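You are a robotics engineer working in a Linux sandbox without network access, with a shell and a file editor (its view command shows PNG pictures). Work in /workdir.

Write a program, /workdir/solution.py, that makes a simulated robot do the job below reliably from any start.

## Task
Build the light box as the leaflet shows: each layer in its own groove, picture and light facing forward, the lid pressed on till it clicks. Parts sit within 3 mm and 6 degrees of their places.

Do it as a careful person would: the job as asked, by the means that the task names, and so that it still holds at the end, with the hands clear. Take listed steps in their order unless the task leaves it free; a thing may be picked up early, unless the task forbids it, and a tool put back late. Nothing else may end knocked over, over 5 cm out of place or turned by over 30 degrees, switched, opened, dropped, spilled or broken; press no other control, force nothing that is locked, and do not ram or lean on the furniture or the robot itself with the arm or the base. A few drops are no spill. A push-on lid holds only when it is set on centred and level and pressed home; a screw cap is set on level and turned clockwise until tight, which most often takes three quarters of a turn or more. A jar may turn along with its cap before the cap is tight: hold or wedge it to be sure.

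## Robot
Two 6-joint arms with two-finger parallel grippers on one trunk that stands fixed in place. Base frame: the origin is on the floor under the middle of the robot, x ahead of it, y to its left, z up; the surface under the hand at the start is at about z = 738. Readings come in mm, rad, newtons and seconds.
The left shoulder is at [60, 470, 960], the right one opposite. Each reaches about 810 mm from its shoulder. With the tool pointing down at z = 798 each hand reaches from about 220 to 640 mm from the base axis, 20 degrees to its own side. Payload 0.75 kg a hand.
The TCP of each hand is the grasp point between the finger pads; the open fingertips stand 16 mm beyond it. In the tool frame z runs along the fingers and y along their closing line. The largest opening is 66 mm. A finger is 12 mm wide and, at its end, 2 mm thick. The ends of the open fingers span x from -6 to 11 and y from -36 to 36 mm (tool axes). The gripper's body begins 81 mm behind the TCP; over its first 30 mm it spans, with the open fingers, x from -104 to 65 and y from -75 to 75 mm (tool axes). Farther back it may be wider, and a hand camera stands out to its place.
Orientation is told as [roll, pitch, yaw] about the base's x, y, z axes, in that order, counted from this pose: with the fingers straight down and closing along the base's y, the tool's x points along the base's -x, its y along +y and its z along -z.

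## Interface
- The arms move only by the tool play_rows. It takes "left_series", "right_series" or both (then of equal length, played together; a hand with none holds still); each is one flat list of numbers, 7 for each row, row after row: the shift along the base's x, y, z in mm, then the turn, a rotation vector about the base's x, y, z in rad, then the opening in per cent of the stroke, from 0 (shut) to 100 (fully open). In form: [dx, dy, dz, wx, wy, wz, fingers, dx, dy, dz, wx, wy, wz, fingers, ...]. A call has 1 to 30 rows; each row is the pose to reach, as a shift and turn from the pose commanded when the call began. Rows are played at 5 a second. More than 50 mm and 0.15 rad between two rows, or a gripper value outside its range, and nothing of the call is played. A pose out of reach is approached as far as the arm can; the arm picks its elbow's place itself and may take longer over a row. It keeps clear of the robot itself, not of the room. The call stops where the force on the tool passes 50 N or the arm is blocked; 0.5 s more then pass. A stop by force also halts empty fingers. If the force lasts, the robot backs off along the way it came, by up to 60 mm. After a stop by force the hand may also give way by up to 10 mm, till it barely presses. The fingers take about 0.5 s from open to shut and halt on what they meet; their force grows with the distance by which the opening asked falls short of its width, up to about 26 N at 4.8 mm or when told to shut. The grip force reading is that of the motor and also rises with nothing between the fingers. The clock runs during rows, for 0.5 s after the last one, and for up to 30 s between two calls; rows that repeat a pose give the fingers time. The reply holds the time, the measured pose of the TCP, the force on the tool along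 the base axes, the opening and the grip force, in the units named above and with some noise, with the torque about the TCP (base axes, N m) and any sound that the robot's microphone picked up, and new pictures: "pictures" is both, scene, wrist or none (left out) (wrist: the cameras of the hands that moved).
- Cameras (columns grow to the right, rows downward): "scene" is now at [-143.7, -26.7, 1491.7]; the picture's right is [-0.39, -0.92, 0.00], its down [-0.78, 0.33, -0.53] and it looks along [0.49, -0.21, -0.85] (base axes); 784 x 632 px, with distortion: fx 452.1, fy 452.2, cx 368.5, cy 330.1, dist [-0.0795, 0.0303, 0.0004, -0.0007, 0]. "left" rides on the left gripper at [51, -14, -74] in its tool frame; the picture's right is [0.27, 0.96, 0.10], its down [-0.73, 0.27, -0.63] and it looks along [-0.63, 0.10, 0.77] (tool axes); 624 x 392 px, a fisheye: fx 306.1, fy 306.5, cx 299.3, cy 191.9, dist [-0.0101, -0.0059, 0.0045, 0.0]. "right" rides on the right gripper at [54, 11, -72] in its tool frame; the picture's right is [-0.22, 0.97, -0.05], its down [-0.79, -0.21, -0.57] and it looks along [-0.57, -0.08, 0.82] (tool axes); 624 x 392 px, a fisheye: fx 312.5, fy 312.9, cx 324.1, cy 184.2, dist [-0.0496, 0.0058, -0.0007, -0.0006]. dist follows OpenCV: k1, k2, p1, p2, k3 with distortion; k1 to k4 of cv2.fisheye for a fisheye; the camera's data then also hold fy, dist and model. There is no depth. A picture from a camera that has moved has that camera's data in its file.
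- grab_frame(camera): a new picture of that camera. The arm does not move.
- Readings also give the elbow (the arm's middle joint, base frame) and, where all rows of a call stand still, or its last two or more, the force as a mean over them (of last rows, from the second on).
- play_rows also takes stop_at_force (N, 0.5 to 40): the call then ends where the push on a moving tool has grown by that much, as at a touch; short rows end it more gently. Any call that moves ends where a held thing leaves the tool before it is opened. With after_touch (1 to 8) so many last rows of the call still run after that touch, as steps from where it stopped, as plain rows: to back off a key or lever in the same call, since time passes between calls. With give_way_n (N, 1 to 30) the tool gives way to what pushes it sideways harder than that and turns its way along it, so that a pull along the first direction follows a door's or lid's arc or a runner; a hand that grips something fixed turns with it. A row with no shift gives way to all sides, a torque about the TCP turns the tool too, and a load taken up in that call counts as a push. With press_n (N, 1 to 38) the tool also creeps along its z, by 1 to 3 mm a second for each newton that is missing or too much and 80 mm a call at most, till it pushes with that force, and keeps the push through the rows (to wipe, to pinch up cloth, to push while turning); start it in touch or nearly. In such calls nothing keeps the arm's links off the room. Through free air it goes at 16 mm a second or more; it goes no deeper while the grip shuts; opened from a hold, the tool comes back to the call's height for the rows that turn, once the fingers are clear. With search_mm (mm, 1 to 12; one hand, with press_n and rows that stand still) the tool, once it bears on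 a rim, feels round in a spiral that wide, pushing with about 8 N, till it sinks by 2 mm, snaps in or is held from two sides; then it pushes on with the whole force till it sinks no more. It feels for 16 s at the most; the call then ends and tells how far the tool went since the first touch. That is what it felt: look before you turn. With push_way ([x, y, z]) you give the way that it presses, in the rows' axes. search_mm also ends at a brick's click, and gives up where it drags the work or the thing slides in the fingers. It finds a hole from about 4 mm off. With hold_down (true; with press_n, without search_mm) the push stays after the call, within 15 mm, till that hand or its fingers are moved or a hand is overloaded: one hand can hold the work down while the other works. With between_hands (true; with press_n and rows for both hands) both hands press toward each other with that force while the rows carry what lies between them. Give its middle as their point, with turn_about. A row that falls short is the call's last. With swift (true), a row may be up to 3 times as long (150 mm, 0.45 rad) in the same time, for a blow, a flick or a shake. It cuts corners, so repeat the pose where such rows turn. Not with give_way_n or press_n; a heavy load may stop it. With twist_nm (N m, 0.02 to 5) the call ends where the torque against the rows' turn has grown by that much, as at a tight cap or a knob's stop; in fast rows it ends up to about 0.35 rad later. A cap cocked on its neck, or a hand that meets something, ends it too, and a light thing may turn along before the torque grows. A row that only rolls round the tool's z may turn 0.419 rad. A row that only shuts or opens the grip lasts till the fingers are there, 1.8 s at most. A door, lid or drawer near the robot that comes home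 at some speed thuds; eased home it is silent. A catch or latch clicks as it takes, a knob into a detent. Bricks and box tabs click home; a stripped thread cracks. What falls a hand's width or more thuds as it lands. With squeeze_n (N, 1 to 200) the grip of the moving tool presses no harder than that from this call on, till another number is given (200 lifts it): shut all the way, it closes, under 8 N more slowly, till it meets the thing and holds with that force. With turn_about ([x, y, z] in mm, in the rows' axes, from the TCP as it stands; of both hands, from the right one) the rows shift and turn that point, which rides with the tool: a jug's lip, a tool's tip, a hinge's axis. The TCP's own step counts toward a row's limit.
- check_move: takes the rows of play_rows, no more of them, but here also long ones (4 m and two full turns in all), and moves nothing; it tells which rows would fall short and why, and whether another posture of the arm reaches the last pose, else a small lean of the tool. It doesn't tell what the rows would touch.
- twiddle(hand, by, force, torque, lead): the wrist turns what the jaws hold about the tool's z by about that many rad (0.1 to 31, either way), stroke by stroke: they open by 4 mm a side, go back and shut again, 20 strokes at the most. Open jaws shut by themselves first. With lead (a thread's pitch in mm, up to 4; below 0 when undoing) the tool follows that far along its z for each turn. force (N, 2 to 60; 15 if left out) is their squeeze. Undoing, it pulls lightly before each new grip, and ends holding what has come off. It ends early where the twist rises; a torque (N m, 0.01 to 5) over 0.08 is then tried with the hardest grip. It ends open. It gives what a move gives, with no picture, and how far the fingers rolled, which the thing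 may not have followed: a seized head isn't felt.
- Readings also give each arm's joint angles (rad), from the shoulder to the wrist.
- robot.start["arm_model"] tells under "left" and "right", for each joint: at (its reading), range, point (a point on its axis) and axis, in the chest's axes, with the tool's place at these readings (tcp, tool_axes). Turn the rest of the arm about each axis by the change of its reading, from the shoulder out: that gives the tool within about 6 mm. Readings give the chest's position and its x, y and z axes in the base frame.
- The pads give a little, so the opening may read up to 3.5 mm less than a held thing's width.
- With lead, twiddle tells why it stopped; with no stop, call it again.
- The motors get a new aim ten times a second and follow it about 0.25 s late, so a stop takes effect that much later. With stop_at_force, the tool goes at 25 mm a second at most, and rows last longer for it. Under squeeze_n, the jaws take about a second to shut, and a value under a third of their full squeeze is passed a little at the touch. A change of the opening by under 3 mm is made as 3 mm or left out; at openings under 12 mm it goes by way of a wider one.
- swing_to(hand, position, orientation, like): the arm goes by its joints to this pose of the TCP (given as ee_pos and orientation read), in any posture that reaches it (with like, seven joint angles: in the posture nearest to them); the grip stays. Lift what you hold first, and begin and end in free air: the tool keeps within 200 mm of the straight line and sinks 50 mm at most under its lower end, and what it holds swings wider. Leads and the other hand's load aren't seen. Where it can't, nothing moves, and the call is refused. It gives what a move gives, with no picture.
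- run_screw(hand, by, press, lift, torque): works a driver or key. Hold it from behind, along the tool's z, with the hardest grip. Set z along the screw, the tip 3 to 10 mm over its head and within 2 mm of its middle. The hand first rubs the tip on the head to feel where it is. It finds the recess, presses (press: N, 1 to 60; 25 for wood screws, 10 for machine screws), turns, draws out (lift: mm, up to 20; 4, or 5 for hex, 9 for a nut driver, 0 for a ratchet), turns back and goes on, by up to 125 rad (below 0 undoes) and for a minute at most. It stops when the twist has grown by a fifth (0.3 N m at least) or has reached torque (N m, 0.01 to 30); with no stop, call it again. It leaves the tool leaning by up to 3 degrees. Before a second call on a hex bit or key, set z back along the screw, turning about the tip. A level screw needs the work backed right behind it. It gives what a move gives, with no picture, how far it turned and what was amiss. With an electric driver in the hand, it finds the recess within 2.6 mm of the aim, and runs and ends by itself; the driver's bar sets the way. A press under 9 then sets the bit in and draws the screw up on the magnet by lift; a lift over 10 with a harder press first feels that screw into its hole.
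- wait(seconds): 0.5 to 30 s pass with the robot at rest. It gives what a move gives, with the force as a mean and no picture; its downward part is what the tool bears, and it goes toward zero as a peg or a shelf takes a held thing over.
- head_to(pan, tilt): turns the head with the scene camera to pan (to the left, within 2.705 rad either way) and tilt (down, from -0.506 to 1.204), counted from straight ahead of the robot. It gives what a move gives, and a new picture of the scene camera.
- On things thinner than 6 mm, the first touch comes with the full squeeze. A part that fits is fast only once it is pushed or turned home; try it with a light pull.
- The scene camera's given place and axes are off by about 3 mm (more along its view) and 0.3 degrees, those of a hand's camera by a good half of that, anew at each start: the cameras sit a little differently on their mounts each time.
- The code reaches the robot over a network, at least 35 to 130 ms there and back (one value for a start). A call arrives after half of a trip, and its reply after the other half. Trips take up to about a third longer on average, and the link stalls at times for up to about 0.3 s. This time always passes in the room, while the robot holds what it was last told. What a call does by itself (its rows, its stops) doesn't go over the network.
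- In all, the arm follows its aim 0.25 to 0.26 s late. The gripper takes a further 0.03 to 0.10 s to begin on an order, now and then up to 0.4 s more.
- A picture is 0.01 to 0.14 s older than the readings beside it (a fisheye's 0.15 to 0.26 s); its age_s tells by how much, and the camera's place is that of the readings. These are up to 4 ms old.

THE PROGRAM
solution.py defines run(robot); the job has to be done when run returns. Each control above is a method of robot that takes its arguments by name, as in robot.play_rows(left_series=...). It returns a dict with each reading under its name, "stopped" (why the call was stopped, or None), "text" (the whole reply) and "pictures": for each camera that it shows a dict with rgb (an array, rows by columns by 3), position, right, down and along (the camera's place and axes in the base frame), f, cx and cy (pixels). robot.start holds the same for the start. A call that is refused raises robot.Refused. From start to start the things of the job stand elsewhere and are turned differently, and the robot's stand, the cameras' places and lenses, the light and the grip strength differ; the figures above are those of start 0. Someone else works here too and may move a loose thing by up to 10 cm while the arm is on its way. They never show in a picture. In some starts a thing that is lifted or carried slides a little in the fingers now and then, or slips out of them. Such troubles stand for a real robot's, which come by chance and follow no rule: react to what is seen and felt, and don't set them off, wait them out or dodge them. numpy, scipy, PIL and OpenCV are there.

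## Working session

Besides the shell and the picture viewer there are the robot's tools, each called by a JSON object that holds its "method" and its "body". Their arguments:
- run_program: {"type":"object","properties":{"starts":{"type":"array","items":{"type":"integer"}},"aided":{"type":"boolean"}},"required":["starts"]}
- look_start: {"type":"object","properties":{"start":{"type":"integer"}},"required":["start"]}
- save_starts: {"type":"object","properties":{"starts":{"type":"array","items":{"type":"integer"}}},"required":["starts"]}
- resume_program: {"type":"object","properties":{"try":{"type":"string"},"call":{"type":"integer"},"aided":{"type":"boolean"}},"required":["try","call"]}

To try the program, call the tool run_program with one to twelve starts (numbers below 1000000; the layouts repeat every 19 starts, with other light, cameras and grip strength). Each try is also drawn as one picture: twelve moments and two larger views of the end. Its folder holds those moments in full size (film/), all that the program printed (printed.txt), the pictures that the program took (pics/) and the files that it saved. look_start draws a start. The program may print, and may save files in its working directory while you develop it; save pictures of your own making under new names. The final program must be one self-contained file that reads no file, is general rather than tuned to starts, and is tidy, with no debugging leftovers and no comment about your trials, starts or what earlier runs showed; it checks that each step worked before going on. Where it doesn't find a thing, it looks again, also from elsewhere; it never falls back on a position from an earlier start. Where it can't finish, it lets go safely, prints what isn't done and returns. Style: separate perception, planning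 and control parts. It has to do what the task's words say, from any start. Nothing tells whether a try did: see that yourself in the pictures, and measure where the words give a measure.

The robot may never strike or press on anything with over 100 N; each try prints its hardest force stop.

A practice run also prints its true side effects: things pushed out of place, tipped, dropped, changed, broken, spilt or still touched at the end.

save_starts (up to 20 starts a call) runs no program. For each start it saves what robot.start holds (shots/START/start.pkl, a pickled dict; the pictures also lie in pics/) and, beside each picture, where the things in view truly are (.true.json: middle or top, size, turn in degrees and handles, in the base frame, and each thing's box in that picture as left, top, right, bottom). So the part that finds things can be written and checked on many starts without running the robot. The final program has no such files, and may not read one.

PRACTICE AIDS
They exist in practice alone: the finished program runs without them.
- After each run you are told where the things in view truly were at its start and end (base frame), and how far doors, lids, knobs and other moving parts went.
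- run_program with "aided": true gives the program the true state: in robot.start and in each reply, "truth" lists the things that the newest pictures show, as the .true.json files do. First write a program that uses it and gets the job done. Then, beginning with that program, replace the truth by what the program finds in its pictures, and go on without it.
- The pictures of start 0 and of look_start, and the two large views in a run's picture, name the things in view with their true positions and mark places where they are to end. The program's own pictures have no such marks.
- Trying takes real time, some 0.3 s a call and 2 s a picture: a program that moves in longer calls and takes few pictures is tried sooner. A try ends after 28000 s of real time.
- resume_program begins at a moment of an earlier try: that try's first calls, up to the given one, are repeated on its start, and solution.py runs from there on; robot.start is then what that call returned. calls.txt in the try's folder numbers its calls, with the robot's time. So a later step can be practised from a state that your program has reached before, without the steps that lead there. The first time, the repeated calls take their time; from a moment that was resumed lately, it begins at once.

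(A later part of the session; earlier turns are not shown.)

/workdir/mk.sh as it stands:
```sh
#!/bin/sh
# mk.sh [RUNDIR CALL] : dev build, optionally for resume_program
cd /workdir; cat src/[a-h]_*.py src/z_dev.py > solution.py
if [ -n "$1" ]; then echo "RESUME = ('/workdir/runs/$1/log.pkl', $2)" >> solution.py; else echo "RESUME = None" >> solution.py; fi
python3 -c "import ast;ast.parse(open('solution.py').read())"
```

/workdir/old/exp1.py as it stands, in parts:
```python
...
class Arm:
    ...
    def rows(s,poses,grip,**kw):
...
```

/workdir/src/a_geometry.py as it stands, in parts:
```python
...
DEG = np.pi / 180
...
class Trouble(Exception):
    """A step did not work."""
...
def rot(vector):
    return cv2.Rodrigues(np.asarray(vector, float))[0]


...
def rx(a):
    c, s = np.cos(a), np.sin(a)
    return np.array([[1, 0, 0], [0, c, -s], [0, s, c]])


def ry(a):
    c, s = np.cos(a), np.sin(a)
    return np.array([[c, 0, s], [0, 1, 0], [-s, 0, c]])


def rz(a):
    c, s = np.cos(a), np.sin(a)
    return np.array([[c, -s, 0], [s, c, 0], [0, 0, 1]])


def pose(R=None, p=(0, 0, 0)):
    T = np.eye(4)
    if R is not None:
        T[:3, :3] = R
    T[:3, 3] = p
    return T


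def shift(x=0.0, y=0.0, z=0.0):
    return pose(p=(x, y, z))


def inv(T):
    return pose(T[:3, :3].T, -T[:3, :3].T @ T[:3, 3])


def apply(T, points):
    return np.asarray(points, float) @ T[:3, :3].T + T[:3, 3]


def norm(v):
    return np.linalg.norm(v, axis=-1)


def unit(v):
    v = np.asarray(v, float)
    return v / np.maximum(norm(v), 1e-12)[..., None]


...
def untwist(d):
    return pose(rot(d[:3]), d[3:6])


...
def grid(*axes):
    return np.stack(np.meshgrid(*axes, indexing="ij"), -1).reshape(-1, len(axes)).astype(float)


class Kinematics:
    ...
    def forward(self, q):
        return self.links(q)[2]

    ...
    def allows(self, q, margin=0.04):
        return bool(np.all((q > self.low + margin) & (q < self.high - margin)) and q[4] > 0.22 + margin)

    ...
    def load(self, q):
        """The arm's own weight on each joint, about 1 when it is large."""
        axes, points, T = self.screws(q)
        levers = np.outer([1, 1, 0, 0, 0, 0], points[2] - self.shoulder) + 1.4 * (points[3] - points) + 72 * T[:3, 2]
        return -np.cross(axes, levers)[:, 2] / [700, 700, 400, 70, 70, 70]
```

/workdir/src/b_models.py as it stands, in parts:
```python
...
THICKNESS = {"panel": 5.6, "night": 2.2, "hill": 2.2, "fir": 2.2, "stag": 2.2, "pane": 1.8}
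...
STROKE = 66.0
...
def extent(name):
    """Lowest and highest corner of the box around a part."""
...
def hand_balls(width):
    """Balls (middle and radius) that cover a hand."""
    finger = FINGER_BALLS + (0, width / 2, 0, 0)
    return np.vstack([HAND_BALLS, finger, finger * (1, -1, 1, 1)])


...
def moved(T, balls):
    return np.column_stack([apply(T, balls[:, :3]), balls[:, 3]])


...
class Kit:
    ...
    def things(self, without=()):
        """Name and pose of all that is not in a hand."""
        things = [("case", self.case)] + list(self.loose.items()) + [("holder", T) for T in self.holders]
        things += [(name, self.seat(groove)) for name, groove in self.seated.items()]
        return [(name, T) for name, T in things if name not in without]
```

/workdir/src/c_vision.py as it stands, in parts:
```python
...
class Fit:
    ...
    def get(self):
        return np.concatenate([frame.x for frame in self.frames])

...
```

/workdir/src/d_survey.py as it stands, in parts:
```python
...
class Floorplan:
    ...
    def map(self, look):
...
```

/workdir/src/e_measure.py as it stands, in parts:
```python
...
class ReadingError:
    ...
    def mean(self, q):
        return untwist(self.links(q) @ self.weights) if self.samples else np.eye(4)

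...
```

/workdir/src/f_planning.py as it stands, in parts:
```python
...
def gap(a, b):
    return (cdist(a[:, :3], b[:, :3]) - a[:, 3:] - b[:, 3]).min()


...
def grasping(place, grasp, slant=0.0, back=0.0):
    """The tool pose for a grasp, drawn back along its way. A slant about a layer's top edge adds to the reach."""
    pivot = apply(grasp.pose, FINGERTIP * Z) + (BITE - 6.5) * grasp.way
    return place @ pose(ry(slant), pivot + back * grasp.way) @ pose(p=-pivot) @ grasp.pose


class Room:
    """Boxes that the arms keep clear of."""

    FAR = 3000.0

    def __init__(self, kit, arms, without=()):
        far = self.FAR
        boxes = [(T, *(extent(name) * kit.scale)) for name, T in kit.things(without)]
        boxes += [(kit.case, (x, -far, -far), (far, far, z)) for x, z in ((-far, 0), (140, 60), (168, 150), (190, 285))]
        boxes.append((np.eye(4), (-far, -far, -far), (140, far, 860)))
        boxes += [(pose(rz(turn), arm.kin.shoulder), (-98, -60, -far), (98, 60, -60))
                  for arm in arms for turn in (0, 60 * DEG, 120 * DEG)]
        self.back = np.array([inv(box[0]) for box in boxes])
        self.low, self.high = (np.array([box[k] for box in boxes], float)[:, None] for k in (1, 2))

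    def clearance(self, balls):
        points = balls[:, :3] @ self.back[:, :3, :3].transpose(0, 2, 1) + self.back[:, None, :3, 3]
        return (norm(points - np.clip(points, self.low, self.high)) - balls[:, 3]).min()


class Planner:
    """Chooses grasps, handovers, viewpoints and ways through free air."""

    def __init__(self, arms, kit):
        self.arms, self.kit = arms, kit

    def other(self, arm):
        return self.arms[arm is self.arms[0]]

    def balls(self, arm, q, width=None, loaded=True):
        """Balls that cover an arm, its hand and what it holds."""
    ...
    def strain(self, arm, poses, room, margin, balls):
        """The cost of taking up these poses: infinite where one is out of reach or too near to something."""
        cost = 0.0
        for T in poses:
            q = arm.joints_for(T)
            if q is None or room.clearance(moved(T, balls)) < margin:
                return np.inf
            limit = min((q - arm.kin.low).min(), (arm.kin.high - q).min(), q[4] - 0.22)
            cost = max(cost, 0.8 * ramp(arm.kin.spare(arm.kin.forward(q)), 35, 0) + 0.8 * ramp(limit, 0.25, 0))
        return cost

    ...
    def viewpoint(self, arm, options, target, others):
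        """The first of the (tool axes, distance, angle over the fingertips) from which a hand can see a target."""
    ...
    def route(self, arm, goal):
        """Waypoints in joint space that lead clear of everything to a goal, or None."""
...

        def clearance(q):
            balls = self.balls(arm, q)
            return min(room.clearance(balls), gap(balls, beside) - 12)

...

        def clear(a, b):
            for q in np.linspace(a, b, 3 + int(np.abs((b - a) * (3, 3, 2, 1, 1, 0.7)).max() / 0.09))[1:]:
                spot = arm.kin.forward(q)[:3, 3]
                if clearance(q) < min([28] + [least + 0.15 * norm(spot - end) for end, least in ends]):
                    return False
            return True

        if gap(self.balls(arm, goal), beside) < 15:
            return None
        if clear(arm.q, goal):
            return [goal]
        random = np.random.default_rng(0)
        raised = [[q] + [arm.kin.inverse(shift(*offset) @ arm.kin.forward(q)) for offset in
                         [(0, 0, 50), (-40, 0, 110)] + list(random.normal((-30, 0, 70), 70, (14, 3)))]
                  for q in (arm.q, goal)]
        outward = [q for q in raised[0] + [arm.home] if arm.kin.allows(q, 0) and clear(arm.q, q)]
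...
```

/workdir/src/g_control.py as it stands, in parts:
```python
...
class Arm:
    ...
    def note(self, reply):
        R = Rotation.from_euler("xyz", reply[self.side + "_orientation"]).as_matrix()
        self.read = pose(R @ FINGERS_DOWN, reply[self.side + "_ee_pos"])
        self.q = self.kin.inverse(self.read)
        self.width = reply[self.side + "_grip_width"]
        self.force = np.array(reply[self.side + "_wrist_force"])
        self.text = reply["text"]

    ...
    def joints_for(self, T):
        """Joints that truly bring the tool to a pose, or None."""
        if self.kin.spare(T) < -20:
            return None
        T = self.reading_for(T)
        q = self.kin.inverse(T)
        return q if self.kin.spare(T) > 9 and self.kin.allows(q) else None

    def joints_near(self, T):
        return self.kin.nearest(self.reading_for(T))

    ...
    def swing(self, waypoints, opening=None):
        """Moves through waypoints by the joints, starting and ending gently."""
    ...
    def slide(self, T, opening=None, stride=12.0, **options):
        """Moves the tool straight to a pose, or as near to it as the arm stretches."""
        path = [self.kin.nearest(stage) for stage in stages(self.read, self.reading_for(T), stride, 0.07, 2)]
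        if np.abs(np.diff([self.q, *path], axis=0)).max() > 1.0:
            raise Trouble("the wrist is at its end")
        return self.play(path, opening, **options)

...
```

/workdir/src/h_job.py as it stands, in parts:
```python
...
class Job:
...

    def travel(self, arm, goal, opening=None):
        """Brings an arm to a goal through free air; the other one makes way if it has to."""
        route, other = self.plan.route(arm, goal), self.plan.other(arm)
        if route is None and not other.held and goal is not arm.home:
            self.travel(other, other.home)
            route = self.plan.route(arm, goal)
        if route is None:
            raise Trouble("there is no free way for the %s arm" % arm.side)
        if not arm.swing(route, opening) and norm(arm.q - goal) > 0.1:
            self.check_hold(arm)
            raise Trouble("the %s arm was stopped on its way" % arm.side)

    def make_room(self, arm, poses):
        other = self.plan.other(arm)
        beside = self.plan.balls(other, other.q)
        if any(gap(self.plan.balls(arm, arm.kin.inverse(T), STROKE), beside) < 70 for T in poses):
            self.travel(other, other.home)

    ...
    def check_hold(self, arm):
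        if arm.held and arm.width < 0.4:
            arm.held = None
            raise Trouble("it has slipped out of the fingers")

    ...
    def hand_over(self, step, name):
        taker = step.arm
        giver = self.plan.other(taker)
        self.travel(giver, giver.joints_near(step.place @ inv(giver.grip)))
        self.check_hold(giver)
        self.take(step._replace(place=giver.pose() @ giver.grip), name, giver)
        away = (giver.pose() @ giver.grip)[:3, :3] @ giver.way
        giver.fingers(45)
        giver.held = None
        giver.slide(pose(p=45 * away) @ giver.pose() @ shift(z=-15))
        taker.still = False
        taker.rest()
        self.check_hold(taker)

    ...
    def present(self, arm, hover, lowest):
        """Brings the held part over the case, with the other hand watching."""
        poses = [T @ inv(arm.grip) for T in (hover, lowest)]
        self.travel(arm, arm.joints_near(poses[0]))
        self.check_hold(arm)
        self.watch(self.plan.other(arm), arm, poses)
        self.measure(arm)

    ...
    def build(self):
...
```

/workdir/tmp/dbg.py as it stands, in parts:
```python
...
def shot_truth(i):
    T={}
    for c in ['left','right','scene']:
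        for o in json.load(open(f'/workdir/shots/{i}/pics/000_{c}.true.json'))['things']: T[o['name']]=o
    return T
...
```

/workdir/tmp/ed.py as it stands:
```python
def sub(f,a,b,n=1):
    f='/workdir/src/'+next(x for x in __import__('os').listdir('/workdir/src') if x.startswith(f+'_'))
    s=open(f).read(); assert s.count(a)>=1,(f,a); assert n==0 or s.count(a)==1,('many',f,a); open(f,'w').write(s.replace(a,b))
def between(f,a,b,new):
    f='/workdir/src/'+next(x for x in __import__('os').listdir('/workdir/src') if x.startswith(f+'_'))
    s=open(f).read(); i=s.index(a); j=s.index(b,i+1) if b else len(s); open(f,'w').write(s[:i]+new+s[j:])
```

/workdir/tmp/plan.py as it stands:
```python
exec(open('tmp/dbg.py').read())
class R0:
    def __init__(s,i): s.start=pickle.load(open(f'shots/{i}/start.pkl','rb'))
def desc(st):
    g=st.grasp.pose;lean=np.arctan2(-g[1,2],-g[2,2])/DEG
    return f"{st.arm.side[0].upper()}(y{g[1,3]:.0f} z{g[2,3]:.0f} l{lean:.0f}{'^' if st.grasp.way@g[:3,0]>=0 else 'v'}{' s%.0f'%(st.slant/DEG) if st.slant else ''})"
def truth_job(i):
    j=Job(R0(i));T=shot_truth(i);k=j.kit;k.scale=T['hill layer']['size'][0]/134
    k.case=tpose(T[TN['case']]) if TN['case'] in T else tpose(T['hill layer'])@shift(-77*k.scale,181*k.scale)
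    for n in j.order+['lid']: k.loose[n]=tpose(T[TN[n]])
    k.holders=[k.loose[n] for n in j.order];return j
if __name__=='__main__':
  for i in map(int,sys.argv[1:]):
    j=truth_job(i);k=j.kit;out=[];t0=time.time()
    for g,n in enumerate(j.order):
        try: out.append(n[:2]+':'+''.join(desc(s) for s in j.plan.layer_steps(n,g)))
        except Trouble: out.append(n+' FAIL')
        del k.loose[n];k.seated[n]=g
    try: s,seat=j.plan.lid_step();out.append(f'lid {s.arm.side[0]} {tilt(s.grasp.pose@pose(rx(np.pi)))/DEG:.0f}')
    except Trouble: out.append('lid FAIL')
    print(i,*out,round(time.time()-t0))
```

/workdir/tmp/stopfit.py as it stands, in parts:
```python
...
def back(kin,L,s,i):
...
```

```bash
cd /workdir && python3 - <<'E'
exec(open('/workdir/tmp/ed.py').read())
between('f',"    def viewpoint(self","    def route(self",'''    def viewpoint(self, arm, choices, costs, stance, target, others):
        """The best joints from which a hand can see a target, or None.

        `stance` turns a choice into the tool's axes, the distance, and the angle of sight over the fingertips.
        """
        room, eye, best = Room(self.kit, self.arms), arm.mount[:3, 3], (np.inf, None)
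        for index in np.argsort(costs):
            if costs[index] > best[0]:
                break
            R, distance, over = stance(*choices[index])
            T = pose(R, target - R @ (eye + ry(over) @ unit(-eye) * distance))
            if self.strain(arm, [T], room, 28, hand_balls(STROKE)) < 0.6:
                q = arm.joints_for(T)
                cost = costs[index] + 0.5 * abs(q[3] - arm.q[3]) + max(0.0, abs(q[3]) - 2)
                if cost < best[0] and all(gap(self.balls(arm, q, STROKE), balls) > 45 for balls in others):
                    best = cost, q
        return best[1]

    def watchpost(self, arm, others, round_by=40):
        """Joints with which a hand sees the case and what is held over it."""
        side, case = np.sign(arm.kin.shoulder[1]), self.kit.case
        axes = np.column_stack([Z, -Y, X]) @ rot(np.cross(unit(-arm.mount[:3, 3]), Z) * 1.06)

        def stance(about, down, distance, roll):
            return case[:3, :3] @ rz(-side * about * DEG) @ ry(down * DEG) @ rx(roll * DEG) @ axes, distance, 0.0

        choices = grid(np.arange(10, 81, 10), (26, 35, 45), (330, 370, 420), np.arange(-75, 76, 25))
        costs = norm((choices - (round_by, 35, 330, 0)) / (15, 10, 50, 50))
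        q = self.viewpoint(arm, choices, costs, stance, apply(case, (0, 0, 72)), others)
        if q is None:
            raise Trouble("there is no place to watch the case from")
        return q

    def lookout(self, step, name, others):
        """Joints with which a hand sees the face of a layer that it is to take, or None."""
        arm, place = step.arm, step.place
        R = grasping(place, step.grasp, step.slant)[:3, :3]
        normal = place[:3, 0] * np.sign(place[:3, 0] @ (place[:3, 3] - arm.kin.shoulder))
        axis = unit(np.cross(R @ -arm.mount[:3, 3], normal))

        def stance(swing, pitch, distance):
            return rot(normal * pitch * DEG) @ rot(axis * swing * DEG) @ R, distance, 12 * DEG

        choices = grid((25, 38, 52), np.arange(-80, 81, 20), (230, 280))
        costs = norm((choices - (38, 0, 230)) / (15, 25, 60))
        return self.viewpoint(arm, choices, costs, stance, apply(place, extent(name).mean(0)), others)

''')
E
cat > tmp/wp.py <<'E'
exec(open('tmp/plan.py').read().split("if __name__")[0])
for i in range(19):
    j=truth_job(i);out=[];t0=time.time()
    for a in j.arms: a.q=a.home;a.read=a.kin.forward(a.q)
    for angles in ((45, 45), (70, 20), (20, 70)):
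        for rb,a in sorted(zip(angles,j.arms),key=lambda p:-p[0]):
            o=j.plan.other(a);q=j.plan.watchpost(a,[j.plan.balls(o,o.q)],rb);r=j.plan.route(a,q);a.q=q;a.read=a.kin.forward(q)
            C=inv(j.kit.case)@a.read@a.mount;e=C[:3,3]-(0,0,72)
            out.append(f"{a.side[0]}{np.arctan2(abs(e[1]),-e[0])/DEG:.0f}/{np.arcsin(e[2]/norm(e))/DEG:.0f}/{norm(e):.0f}/r{np.arctan2(C[2,0],-C[2,1])/DEG:.0f} q{q[3]:.1f}{'' if r and len(r)==1 else '*' if r else 'NONE'}")
    print(i,*out,round(time.time()-t0,1))
E
python3 tmp/wp.py; python3 - <<'E'
exec(open('/workdir/tmp/plan.py').read().split("if __name__")[0])
for r,side,i in ((32,0,13),(2,1,2)):
    L=pickle.load(open(f'runs/012_start{r}/log.pkl','rb'));j=truth_job(i);a=j.arms[side];a.note(L[-1][2])
    b=j.plan.balls(a,a.q);room=Room(j.kit,j.arms);print(room.clearance(b));print(b[np.argsort(b[:,0]-b[:,3])][:12])
E
```

```text
0 l40/35/330/r44 q2.0 r41/35/330/r-62 q-1.2 l60/35/330/r71 q2.2 r20/46/330/r-12 q-1.4* r61/45/330/r-61 q-1.6 l10/35/330/r-35 q2.0 0.2
1 l40/35/330/r40 q1.9 r40/35/330/r-64 q-1.9 l61/35/330/r65 q2.1 r20/35/330/r-15 q-2.0 r50/45/330/r-64 q-1.9 l20/36/330/r15 q1.8 0.1
2 l40/35/330/r21 q2.0 r41/35/330/r-63 q-1.8 l60/35/330/r74 q2.0 r20/36/330/r-14 q-2.1 r61/35/330/r-88 q-1.9 l20/35/330/r48 q1.3 0.1
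3 l40/35/330/r43 q2.1 r50/35/330/r7 q2.2 l61/35/330/r68 q2.3 r40/35/330/r35 q2.2 r70/35/330/r-20 q1.9* l20/36/330/r18 q1.9 0.2
4 l40/35/330/r44 q1.9 r40/35/330/r-74 q-1.9 l60/35/330/r68 q2.2 r20/35/330/r-20 q-2.0 r60/35/330/r-100 q-2.1 l20/35/330/r20 q1.7 0.1
5 l40/35/330/r15 q2.2 r50/35/330/r41 q1.8 l60/35/330/r68 q2.0 r30/45/330/r68 q1.9 r70/35/330/r-36 q2.2 l30/35/330/r-12 q2.2 0.1
6 l40/35/330/r67 q1.9 r41/35/330/r-64 q-1.4 l60/35/330/r92 q2.1 r20/46/330/r-16 q-1.5 r61/35/330/r-64 q-1.9 l20/35/330/r-11 q2.4 0.1
7 l40/35/330/r43 q2.0 r40/35/370/r-37 q-1.5 l60/35/330/r69 q2.3 r20/45/330/r-13 q-1.4 r60/35/370/r-62 q-1.8 l20/35/330/r-9 q2.2 0.1
8 l40/35/330/r40 q2.0 r50/35/330/r31 q2.0 l71/35/330/r90 q2.0 r29/45/330/r55 q1.8 r70/35/370/r-17 q2.0 l20/35/330/r14 q1.8 0.1
9 l40/35/330/r40 q1.8 r49/36/330/r37 q1.9 l61/35/330/r66 q2.0 r29/45/330/r63 q1.9 r70/36/370/r-14 q1.9 l20/36/330/r-13 q2.0 0.1
10 l40/35/330/r41 q1.9 r40/35/330/r-71 q-1.7 l60/35/330/r67 q2.1 r20/45/330/r-22 q-1.7 r60/35/370/r-95 q-1.8 l20/35/330/r-13 q2.0 0.1
11 l40/35/330/r47 q1.7 r50/35/370/r17 q1.6 l60/35/330/r74 q1.9 r30/35/330/r68 q2.0 r70/35/330/r-35 q1.9 l30/35/330/r-10 q2.1 0.1
12 l40/35/330/r43 q2.0 r40/35/330/r-62 q-1.4 l60/35/330/r68 q2.3 r20/45/330/r-14 q-1.5* r60/35/330/r-87 q-1.8 l20/35/330/r-8 q2.1 0.2
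13 l40/35/330/r44 q2.0 r50/35/330/r33 q1.9 l60/45/330/r69 q1.9 r29/35/330/r57 q2.1 r70/36/370/r-14 q2.0 l20/35/330/r19 q1.8 0.1
14 l40/35/330/r38 q1.8 r40/35/330/r-65 q-1.9 l60/35/330/r64 q2.1 r20/35/330/r-13 q-2.1 r50/45/330/r-66 q-1.8 l20/35/330/r12 q1.7 0.1
15 l40/35/330/r38 q2.2 r50/35/330/r-37 q-1.9 l61/45/330/r61 q1.9 r20/35/330/r36 q-1.9 r60/35/330/r-63 q-2.0 l20/35/330/r13 q2.0 0.1
16 l40/35/330/r43 q2.2 r50/35/330/r39 q2.0 l60/45/330/r69 q2.0 r30/45/330/r68 q1.9 r70/35/370/r-15 q2.0 l20/35/330/r18 q2.0 0.1
17 l41/35/330/r61 q1.7 r40/35/330/r-60 q-1.3 l61/45/330/r60 q1.9 r20/45/330/r-7 q-1.4 r60/45/330/r-60 q-1.6 l20/45/330/r14 q1.7 0.1
18 l40/35/330/r12 q2.1 r50/36/330/r37 q1.8 l60/35/330/r60 q1.9 r29/35/330/r60 q2.0 r71/36/330/r-34 q2.1 l20/35/330/r12 q1.6 0.1
32.49740353572997
[[ 119.78  402.8  1083.49   42.  ]
 [ 139.78  380.33 1124.65   42.  ]
 [ 159.77  357.86 1165.81   42.  ]
 [ 179.77  335.39 1206.97   42.  ]
 [ 203.36  308.89 1171.76   42.  ]
 [ 178.5   142.49  842.11    6.  ]
 [ 184.66  141.68  855.01   10.  ]
 [ 193.01  140.12  873.8    17.  ]
 [ 205.79  137.56  903.04   26.  ]
 [ 226.95  282.38 1136.55   42.  ]
 [ 233.47  140.76  942.12   28.  ]
 [ 250.54  255.87 1101.34   42.  ]]
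35.928454390166166
[[ 119.54 -403.89 1084.54   42.  ]
 [ 139.39 -381.85 1125.99   42.  ]
 [ 159.24 -359.81 1167.44   42.  ]
 [ 179.09 -337.77 1208.89   42.  ]
 [ 199.17 -315.47 1168.89   42.  ]
 [ 202.45 -211.61  850.82   26.  ]
 [ 194.24 -226.99  823.96   17.  ]
 [ 219.26 -293.17 1128.9    42.  ]
 [ 184.72 -243.29  794.58    6.  ]
 [ 188.84 -236.8   806.65   10.  ]
 [ 223.5  -196.89  891.36   28.  ]
 [ 239.34 -270.87 1088.9    42.  ]]
```

```bash
cd /workdir && python3 - <<'E'
exec(open('/workdir/tmp/ed.py').read())
between('f',"class Room:","class Planner:",'''class Room:
    """Boxes that the arms keep clear of, and the berth that each is given in passing."""

    FAR = 3000.0

    def __init__(self, kit, arms, without=()):
        far = self.FAR
        work = [(T, *(extent(name) * kit.scale)) for name, T in kit.things(without)]
        work += [(kit.case, (x, -far, -far), (far, far, z)) for x, z in ((-far, 0), (140, 60), (168, 150), (190, 285))]
        body = [(np.eye(4), (-far, -far, -far), (140, far, 860))]
        body += [(pose(rz(turn), arm.kin.shoulder), (-98, -60, -far), (98, 60, -60))
                 for arm in arms for turn in (0, 60 * DEG, 120 * DEG)]
        self.berths = np.array([28.0] * len(work) + [55.0] * len(body))
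        self.back = np.array([inv(box[0]) for box in work + body])
        self.low, self.high = (np.array([box[k] for box in work + body], float)[:, None] for k in (1, 2))

    def clearances(self, balls):
        points = balls[:, :3] @ self.back[:, :3, :3].transpose(0, 2, 1) + self.back[:, None, :3, 3]
        return (norm(points - np.clip(points, self.low, self.high)) - balls[:, 3]).min(1)


''')
sub('f',"room.clearance(moved(T, balls)) < margin:","np.any(room.clearances(moved(T, balls)) < margin):")
sub('f',"self.strain(arm, [T], room, 28, hand_balls(STROKE))","self.strain(arm, [T], room, room.berths, hand_balls(STROKE))")
between('f',"        def clearance(q):","        if gap(self.balls(arm, goal)",'''        def clearances(q):
            balls = self.balls(arm, q)
            return np.r_[room.clearances(balls), gap(balls, beside)]

        ends = [(arm.kin.forward(q)[:3, 3], clearances(q) - 4) for q in (arm.q, goal)]

        def clear(a, b):
            for q in np.linspace(a, b, 3 + int(np.abs((b - a) * (3, 3, 2, 1, 1, 0.7)).max() / 0.09))[1:]:
                spot = arm.kin.forward(q)[:3, 3]
                needed = [np.minimum(least, 15) + 0.15 * norm(spot - end) for end, least in ends]
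                if np.any(clearances(q) < np.min([np.r_[room.berths, 40], *needed], 0)):
                    return False
            return True

''')
between('h',"    def travel(self","    def make_room",'''    def travel(self, arm, goal, opening=None):
        """Brings an arm to a goal through free air; the other one makes way if it has to."""
        other = self.plan.other(arm)
        for _ in range(3):
            route = self.plan.route(arm, goal)
            if route is None and not other.held and goal is not arm.home:
                self.travel(other, other.home)
                route = self.plan.route(arm, goal)
            if route and (arm.swing(route, opening) or norm(arm.q - goal) < 0.1):
                return self.check_hold(arm)
            DEBUG("no way" if route is None else "stopped", arm.side)
            self.check_hold(arm)
            arm.slide(shift(z=50) @ arm.pose(), free=False)
        raise Trouble("there is no free way for the %s arm" % arm.side)

''')
sub('h','''        self.travel(giver, giver.joints_near(step.place @ inv(giver.grip)))
        self.check_hold(giver)
''','''        self.travel(giver, giver.joints_near(step.place @ inv(giver.grip)))
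''')
sub('h','''        self.travel(arm, arm.joints_near(poses[0]))
        self.check_hold(arm)
''','''        self.travel(arm, arm.joints_near(poses[0]))
''')
E
cat > tmp/dry.py <<'E'
"""dry.py [seeds]: kinematic dry run of the whole job on all layouts, eyes stubbed"""
exec(open('/workdir/tmp/plan.py').read().split("if __name__")[0])
import traceback
N=[]
def DEBUG(*a):
    if a[0] in('TROUBLE','no way','stopped'): N.append(' '.join(map(str,a))+'@'+'<'.join(f.name for f in traceback.extract_stack()[-3:-6:-1]))
def dry(i,seed):
    rs=np.random.default_rng(seed*100+i)
    t=truth_job(i);j=Job(R0(i));j.robot.Refused=KeyError;k=j.kit;dz=shift(z=rs.uniform(740,758)-t.kit.case[2,3]);rows=[0];low=[1e9,None]
    for a in j.arms:
        E=untwist(rs.normal(size=6)*([.03]*3+[4]*3));a.error.mean=lambda q,E=E:E
        def play(path,opening=None,free=True,a=a,**o):
            a.opening=a.opening if opening is None else opening;a.width=max(a.opening*.66,a.width if a.held else 0)
            rows[0]+=len(path)+5;a.q=np.array(path[-1]);a.read=a.kin.forward(a.q);return True
        def fingers(opening,a=a,**o):
            a.opening=opening;n=sys._getframe(1).f_locals.get('name');a.width=opening*.66 or (21 if n=='lid' else THICKNESS.get(n,0))
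        def command(aims,a=a,**o): a.text='snap';a.clicked=True
        a.play=play;a.fingers=fingers;a.rest=lambda:None;a.command=command
    e=j.eyes
    def fc(): k.case=dz@t.kit.case;k.scale=t.kit.scale;return True
    def fp(n): k.loose[n]=dz@t.kit.loose[n];return True
    def la(s): e.overview=1
    e.find_case=fc;e.find_part=fp;e.look_around=la;e.calibrate=lambda:[1];e.anchor=lambda a:([1],[1]);e.refine=lambda *a:None;e.read_leaflet=lambda *a:None
    e.sight=lambda arm,n,p,s:p@untwist(rs.normal(size=6)*np.array(s)*.4)
    e.gauge=lambda h,w:h.pose()@h.grip;e.inspect=lambda n,s:np.eye(4)
    N.clear()
    import io,contextlib
    b=io.StringIO()
    with contextlib.redirect_stdout(b): j.build()
    return b.getvalue().strip(),rows[0]//5
if __name__=='__main__':
  for seed in map(int,sys.argv[1].split(',')):
    S=[]
    for i in map(int,sys.argv[2:]) if len(sys.argv)>2 else range(19):
        o,s=dry(i,seed);S.append(s)
        if N or 'built' not in o: print(seed,i,o,N[:5])
    print(seed,S)
E
time python3 tmp/dry.py 0,1,2
```

```text
0 [402, 384, 414, 401, 397, 396, 380, 414, 406, 418, 405, 346, 370, 425, 362, 419, 420, 393, 415]
1 [369, 448, 406, 377, 380, 376, 404, 421, 414, 424, 401, 358, 392, 407, 363, 422, 418, 400, 424]
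2 [358, 419, 413, 383, 388, 389, 381, 421, 416, 372, 404, 359, 374, 427, 416, 422, 422, 403, 409]
real	2m20.667s
user	2m20.651s
sys	0m0.188s
```

```bash
cd /workdir && python3 - <<'E'
exec(open('/workdir/tmp/ed.py').read())
sub('f',"np.minimum(least, 15) + 0.15","least + 0.15")
E
(python3 tmp/dry.py 0,1 > tmp/o1 &  python3 tmp/dry.py 2,3 > tmp/o2; wait); cat tmp/o1 tmp/o2
```

```text
0 7 The light box is built. ['no way left@take<hand_over<fit_layer']
0 [403, 385, 415, 402, 398, 396, 382, 419, 407, 419, 406, 346, 370, 428, 362, 421, 422, 394, 419]
1 [371, 451, 407, 378, 381, 377, 406, 423, 418, 426, 403, 358, 392, 415, 364, 423, 420, 401, 426]
2 [358, 424, 414, 385, 388, 389, 382, 423, 417, 372, 405, 360, 375, 429, 417, 424, 425, 406, 411]
3 7 The light box is built. ['no way left@take<hand_over<fit_layer']
3 [369, 400, 408, 391, 388, 375, 430, 416, 408, 377, 405, 345, 373, 425, 358, 422, 422, 394, 406]
```

{"method": "save_starts", "body": {"starts": [100,101,102,103,104,105,106,107,108,109,110,111,112,113,114,115,116,117,118,119]}}

```text
shots/100: start.pkl, pics/000_scene.true.json, pics/000_right.true.json, pics/000_left.true.json
shots/101: start.pkl, pics/000_scene.true.json, pics/000_right.true.json, pics/000_left.true.json
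shots/102: start.pkl, pics/000_scene.true.json, pics/000_right.true.json, pics/000_left.true.json
shots/103: start.pkl, pics/000_scene.true.json, pics/000_right.true.json, pics/000_left.true.json
shots/104: start.pkl, pics/000_scene.true.json, pics/000_right.true.json, pics/000_left.true.json
shots/105: start.pkl, pics/000_scene.true.json, pics/000_right.true.json, pics/000_left.true.json
shots/106: start.pkl, pics/000_scene.true.json, pics/000_right.true.json, pics/000_left.true.json
shots/107: start.pkl, pics/000_scene.true.json, pics/000_right.true.json, pics/000_left.true.json
shots/108: start.pkl, pics/000_scene.true.json, pics/000_right.true.json, pics/000_left.true.json
shots/109: start.pkl, pics/000_scene.true.json, pics/000_right.true.json, pics/000_left.true.json
shots/110: start.pkl, pics/000_scene.true.json, pics/000_right.true.json, pics/000_left.true.json
shots/111: start.pkl, pics/000_scene.true.json, pics/000_right.true.json, pics/000_left.true.json
shots/112: start.pkl, pics/000_scene.true.json, pics/000_right.true.json, pics/000_left.true.json
shots/113: start.pkl, pics/000_scene.true.json, pics/000_right.true.json, pics/000_left.true.json
shots/114: start.pkl, pics/000_scene.true.json, pics/000_right.true.json, pics/000_left.true.json
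shots/115: start.pkl, pics/000_scene.true.json, pics/000_right.true.json, pics/000_left.true.json
shots/116: start.pkl, pics/000_scene.true.json, pics/000_right.true.json, pics/000_left.true.json
shots/117: start.pkl, pics/000_scene.true.json, pics/000_right.true.json, pics/000_left.true.json
shots/118: start.pkl, pics/000_scene.true.json, pics/000_right.true.json, pics/000_left.true.json
shots/119: start.pkl, pics/000_scene.true.json, pics/000_right.true.json, pics/000_left.true.json
```

```bash
cd /workdir && python3 - <<'E'
exec(open('/workdir/tmp/ed.py').read())
between('f',"        random = np.random.default_rng(0)\n        raised","        pairs = sorted",'''        offsets = [(0, 0, 0), (0, 0, 50), (-40, 0, 110), *np.random.default_rng(0).normal((-30, 0, 70), 70, (14, 3))]

        def detours(q):
            T = arm.kin.forward(q)
            poses = [shift(*offset) @ T for offset in offsets] + [T @ shift(z=-60), T @ shift(z=-130)]
            return [q for q in [*map(arm.kin.inverse, poses), arm.home] if arm.kin.allows(q, 0)]

        outward = [q for q in detours(arm.q) if clear(arm.q, q)]
        inward = [q for q in detours(goal) if clear(q, goal)]
''')
E
python3 tmp/dry.py 0,3 7; ./mk.sh; python3 - <<'E'
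exec(open('/workdir/tmp/dbg.py').read())
for i in range(100,120):
    A,B=shot_truth(i),shot_truth(i%19)
    print(i,i%19,[(n[:6],np.round(np.array(A[n]['centre'])-B[n]['centre']),A[n]['yaw']-B[n]['yaw'],A[n]['size'][0]-B[n]['size'][0]) for n in A if n in B and 'yaw' in A[n] and (norm(np.array(A[n]['centre'])-B[n]['centre'])>2.5 or abs(A[n]['yaw']-B[n]['yaw'])>1.5 or abs(A[n]['size'][0]-B[n]['size'][0])>1)])
E
```

```text
0 7 The light box is built. ['no way left@take<hand_over<fit_layer']
0 [418]
3 7 The light box is built. ['no way left@take<hand_over<fit_layer']
3 [415]
100 5 []
101 6 []
102 7 []
103 8 []
104 9 []
105 10 []
106 11 [('clear ', array([-3.,  0.,  0.]), 0.0, 0.0)]
107 12 []
108 13 []
109 14 []
110 15 []
111 16 []
112 17 [('clear ', array([ 3., -1.,  0.]), 0.0, 0.0)]
113 18 []
114 0 []
115 1 []
116 2 []
117 3 []
118 4 []
119 5 []
```

```bash
cd /workdir && cat > tmp/d7.py <<'E'
exec(open('/workdir/tmp/dry.py').read().split("if __name__=='__main__':\n  for")[0])
_r=Planner.route
def route(s,arm,goal):
    r=_r(s,arm,goal)
    if r is None:
        o=s.other(arm);b=s.balls(o,o.q);room=Room(s.kit,s.arms)
        print(o.held,arm.q,goal,arm.read[:3,3],arm.kin.forward(goal)[:3,3])
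        for q in np.linspace(arm.q,goal,9): print(gap(s.balls(arm,q),b),room.clearances(s.balls(arm,q)).min())
    return r
Planner.route=route
dry(7,0)
E
python3 tmp/d7.py
```

```text
(no output)
```

```bash
cd /workdir && sed -i 's/^dry(7,0)/print(dry(7,0),N)/' tmp/d7.py && python3 tmp/d7.py; sed -i 's/^print(dry(7,0),N)/print(dry(7,3),N)/' tmp/d7.py && python3 tmp/d7.py; python3 tmp/dry.py 0 7
```

```text
('panel [-1.42  0.64  1.7   2.2   1.04  1.07] [-1.5  -0.19  2.36  1.94  0.69 -2.62] [283.93 -90.37 962.74] [ 208.73   77.05 1046.11]\n16.055863693032535 57.019504098047264\n13.480431273982276 36.76918226461933\n22.149563634707967 49.30220839411851\n35.875106830216666 93.95694876300956\n51.99042587768814 103.40145152610441\n57.48572724236068 118.01558853264532\n60.52197514380545 138.08724928833735\n68.67727922716499 138.1165609545556\n87.75276661020729 144.18309770198834\nThe light box is built.', 418) ['no way left@take<hand_over<fit_layer']
('panel [-1.43  0.62  1.71  2.18  1.02  1.07] [-1.52 -0.18  2.37  1.93  0.74 -2.65] [279.42 -89.27 964.61] [ 205.49   80.49 1044.76]\n25.130304251405875 52.932240703093484\n24.716290540183927 34.192720015377574\n34.79536359434029 51.283280693946764\n49.411332255329725 96.53486333939543\n64.91764408994199 102.19231989431077\n66.52279465747262 116.30525076706348\n69.27652856223243 137.21305659045967\n78.88475484802768 135.57046686607472\n100.81257069223173 141.96370495764734\nThe light box is built.', 415) ['no way left@take<hand_over<fit_layer']
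0 7 The light box is built. ['no way left@take<hand_over<fit_layer']
0 [418]
```

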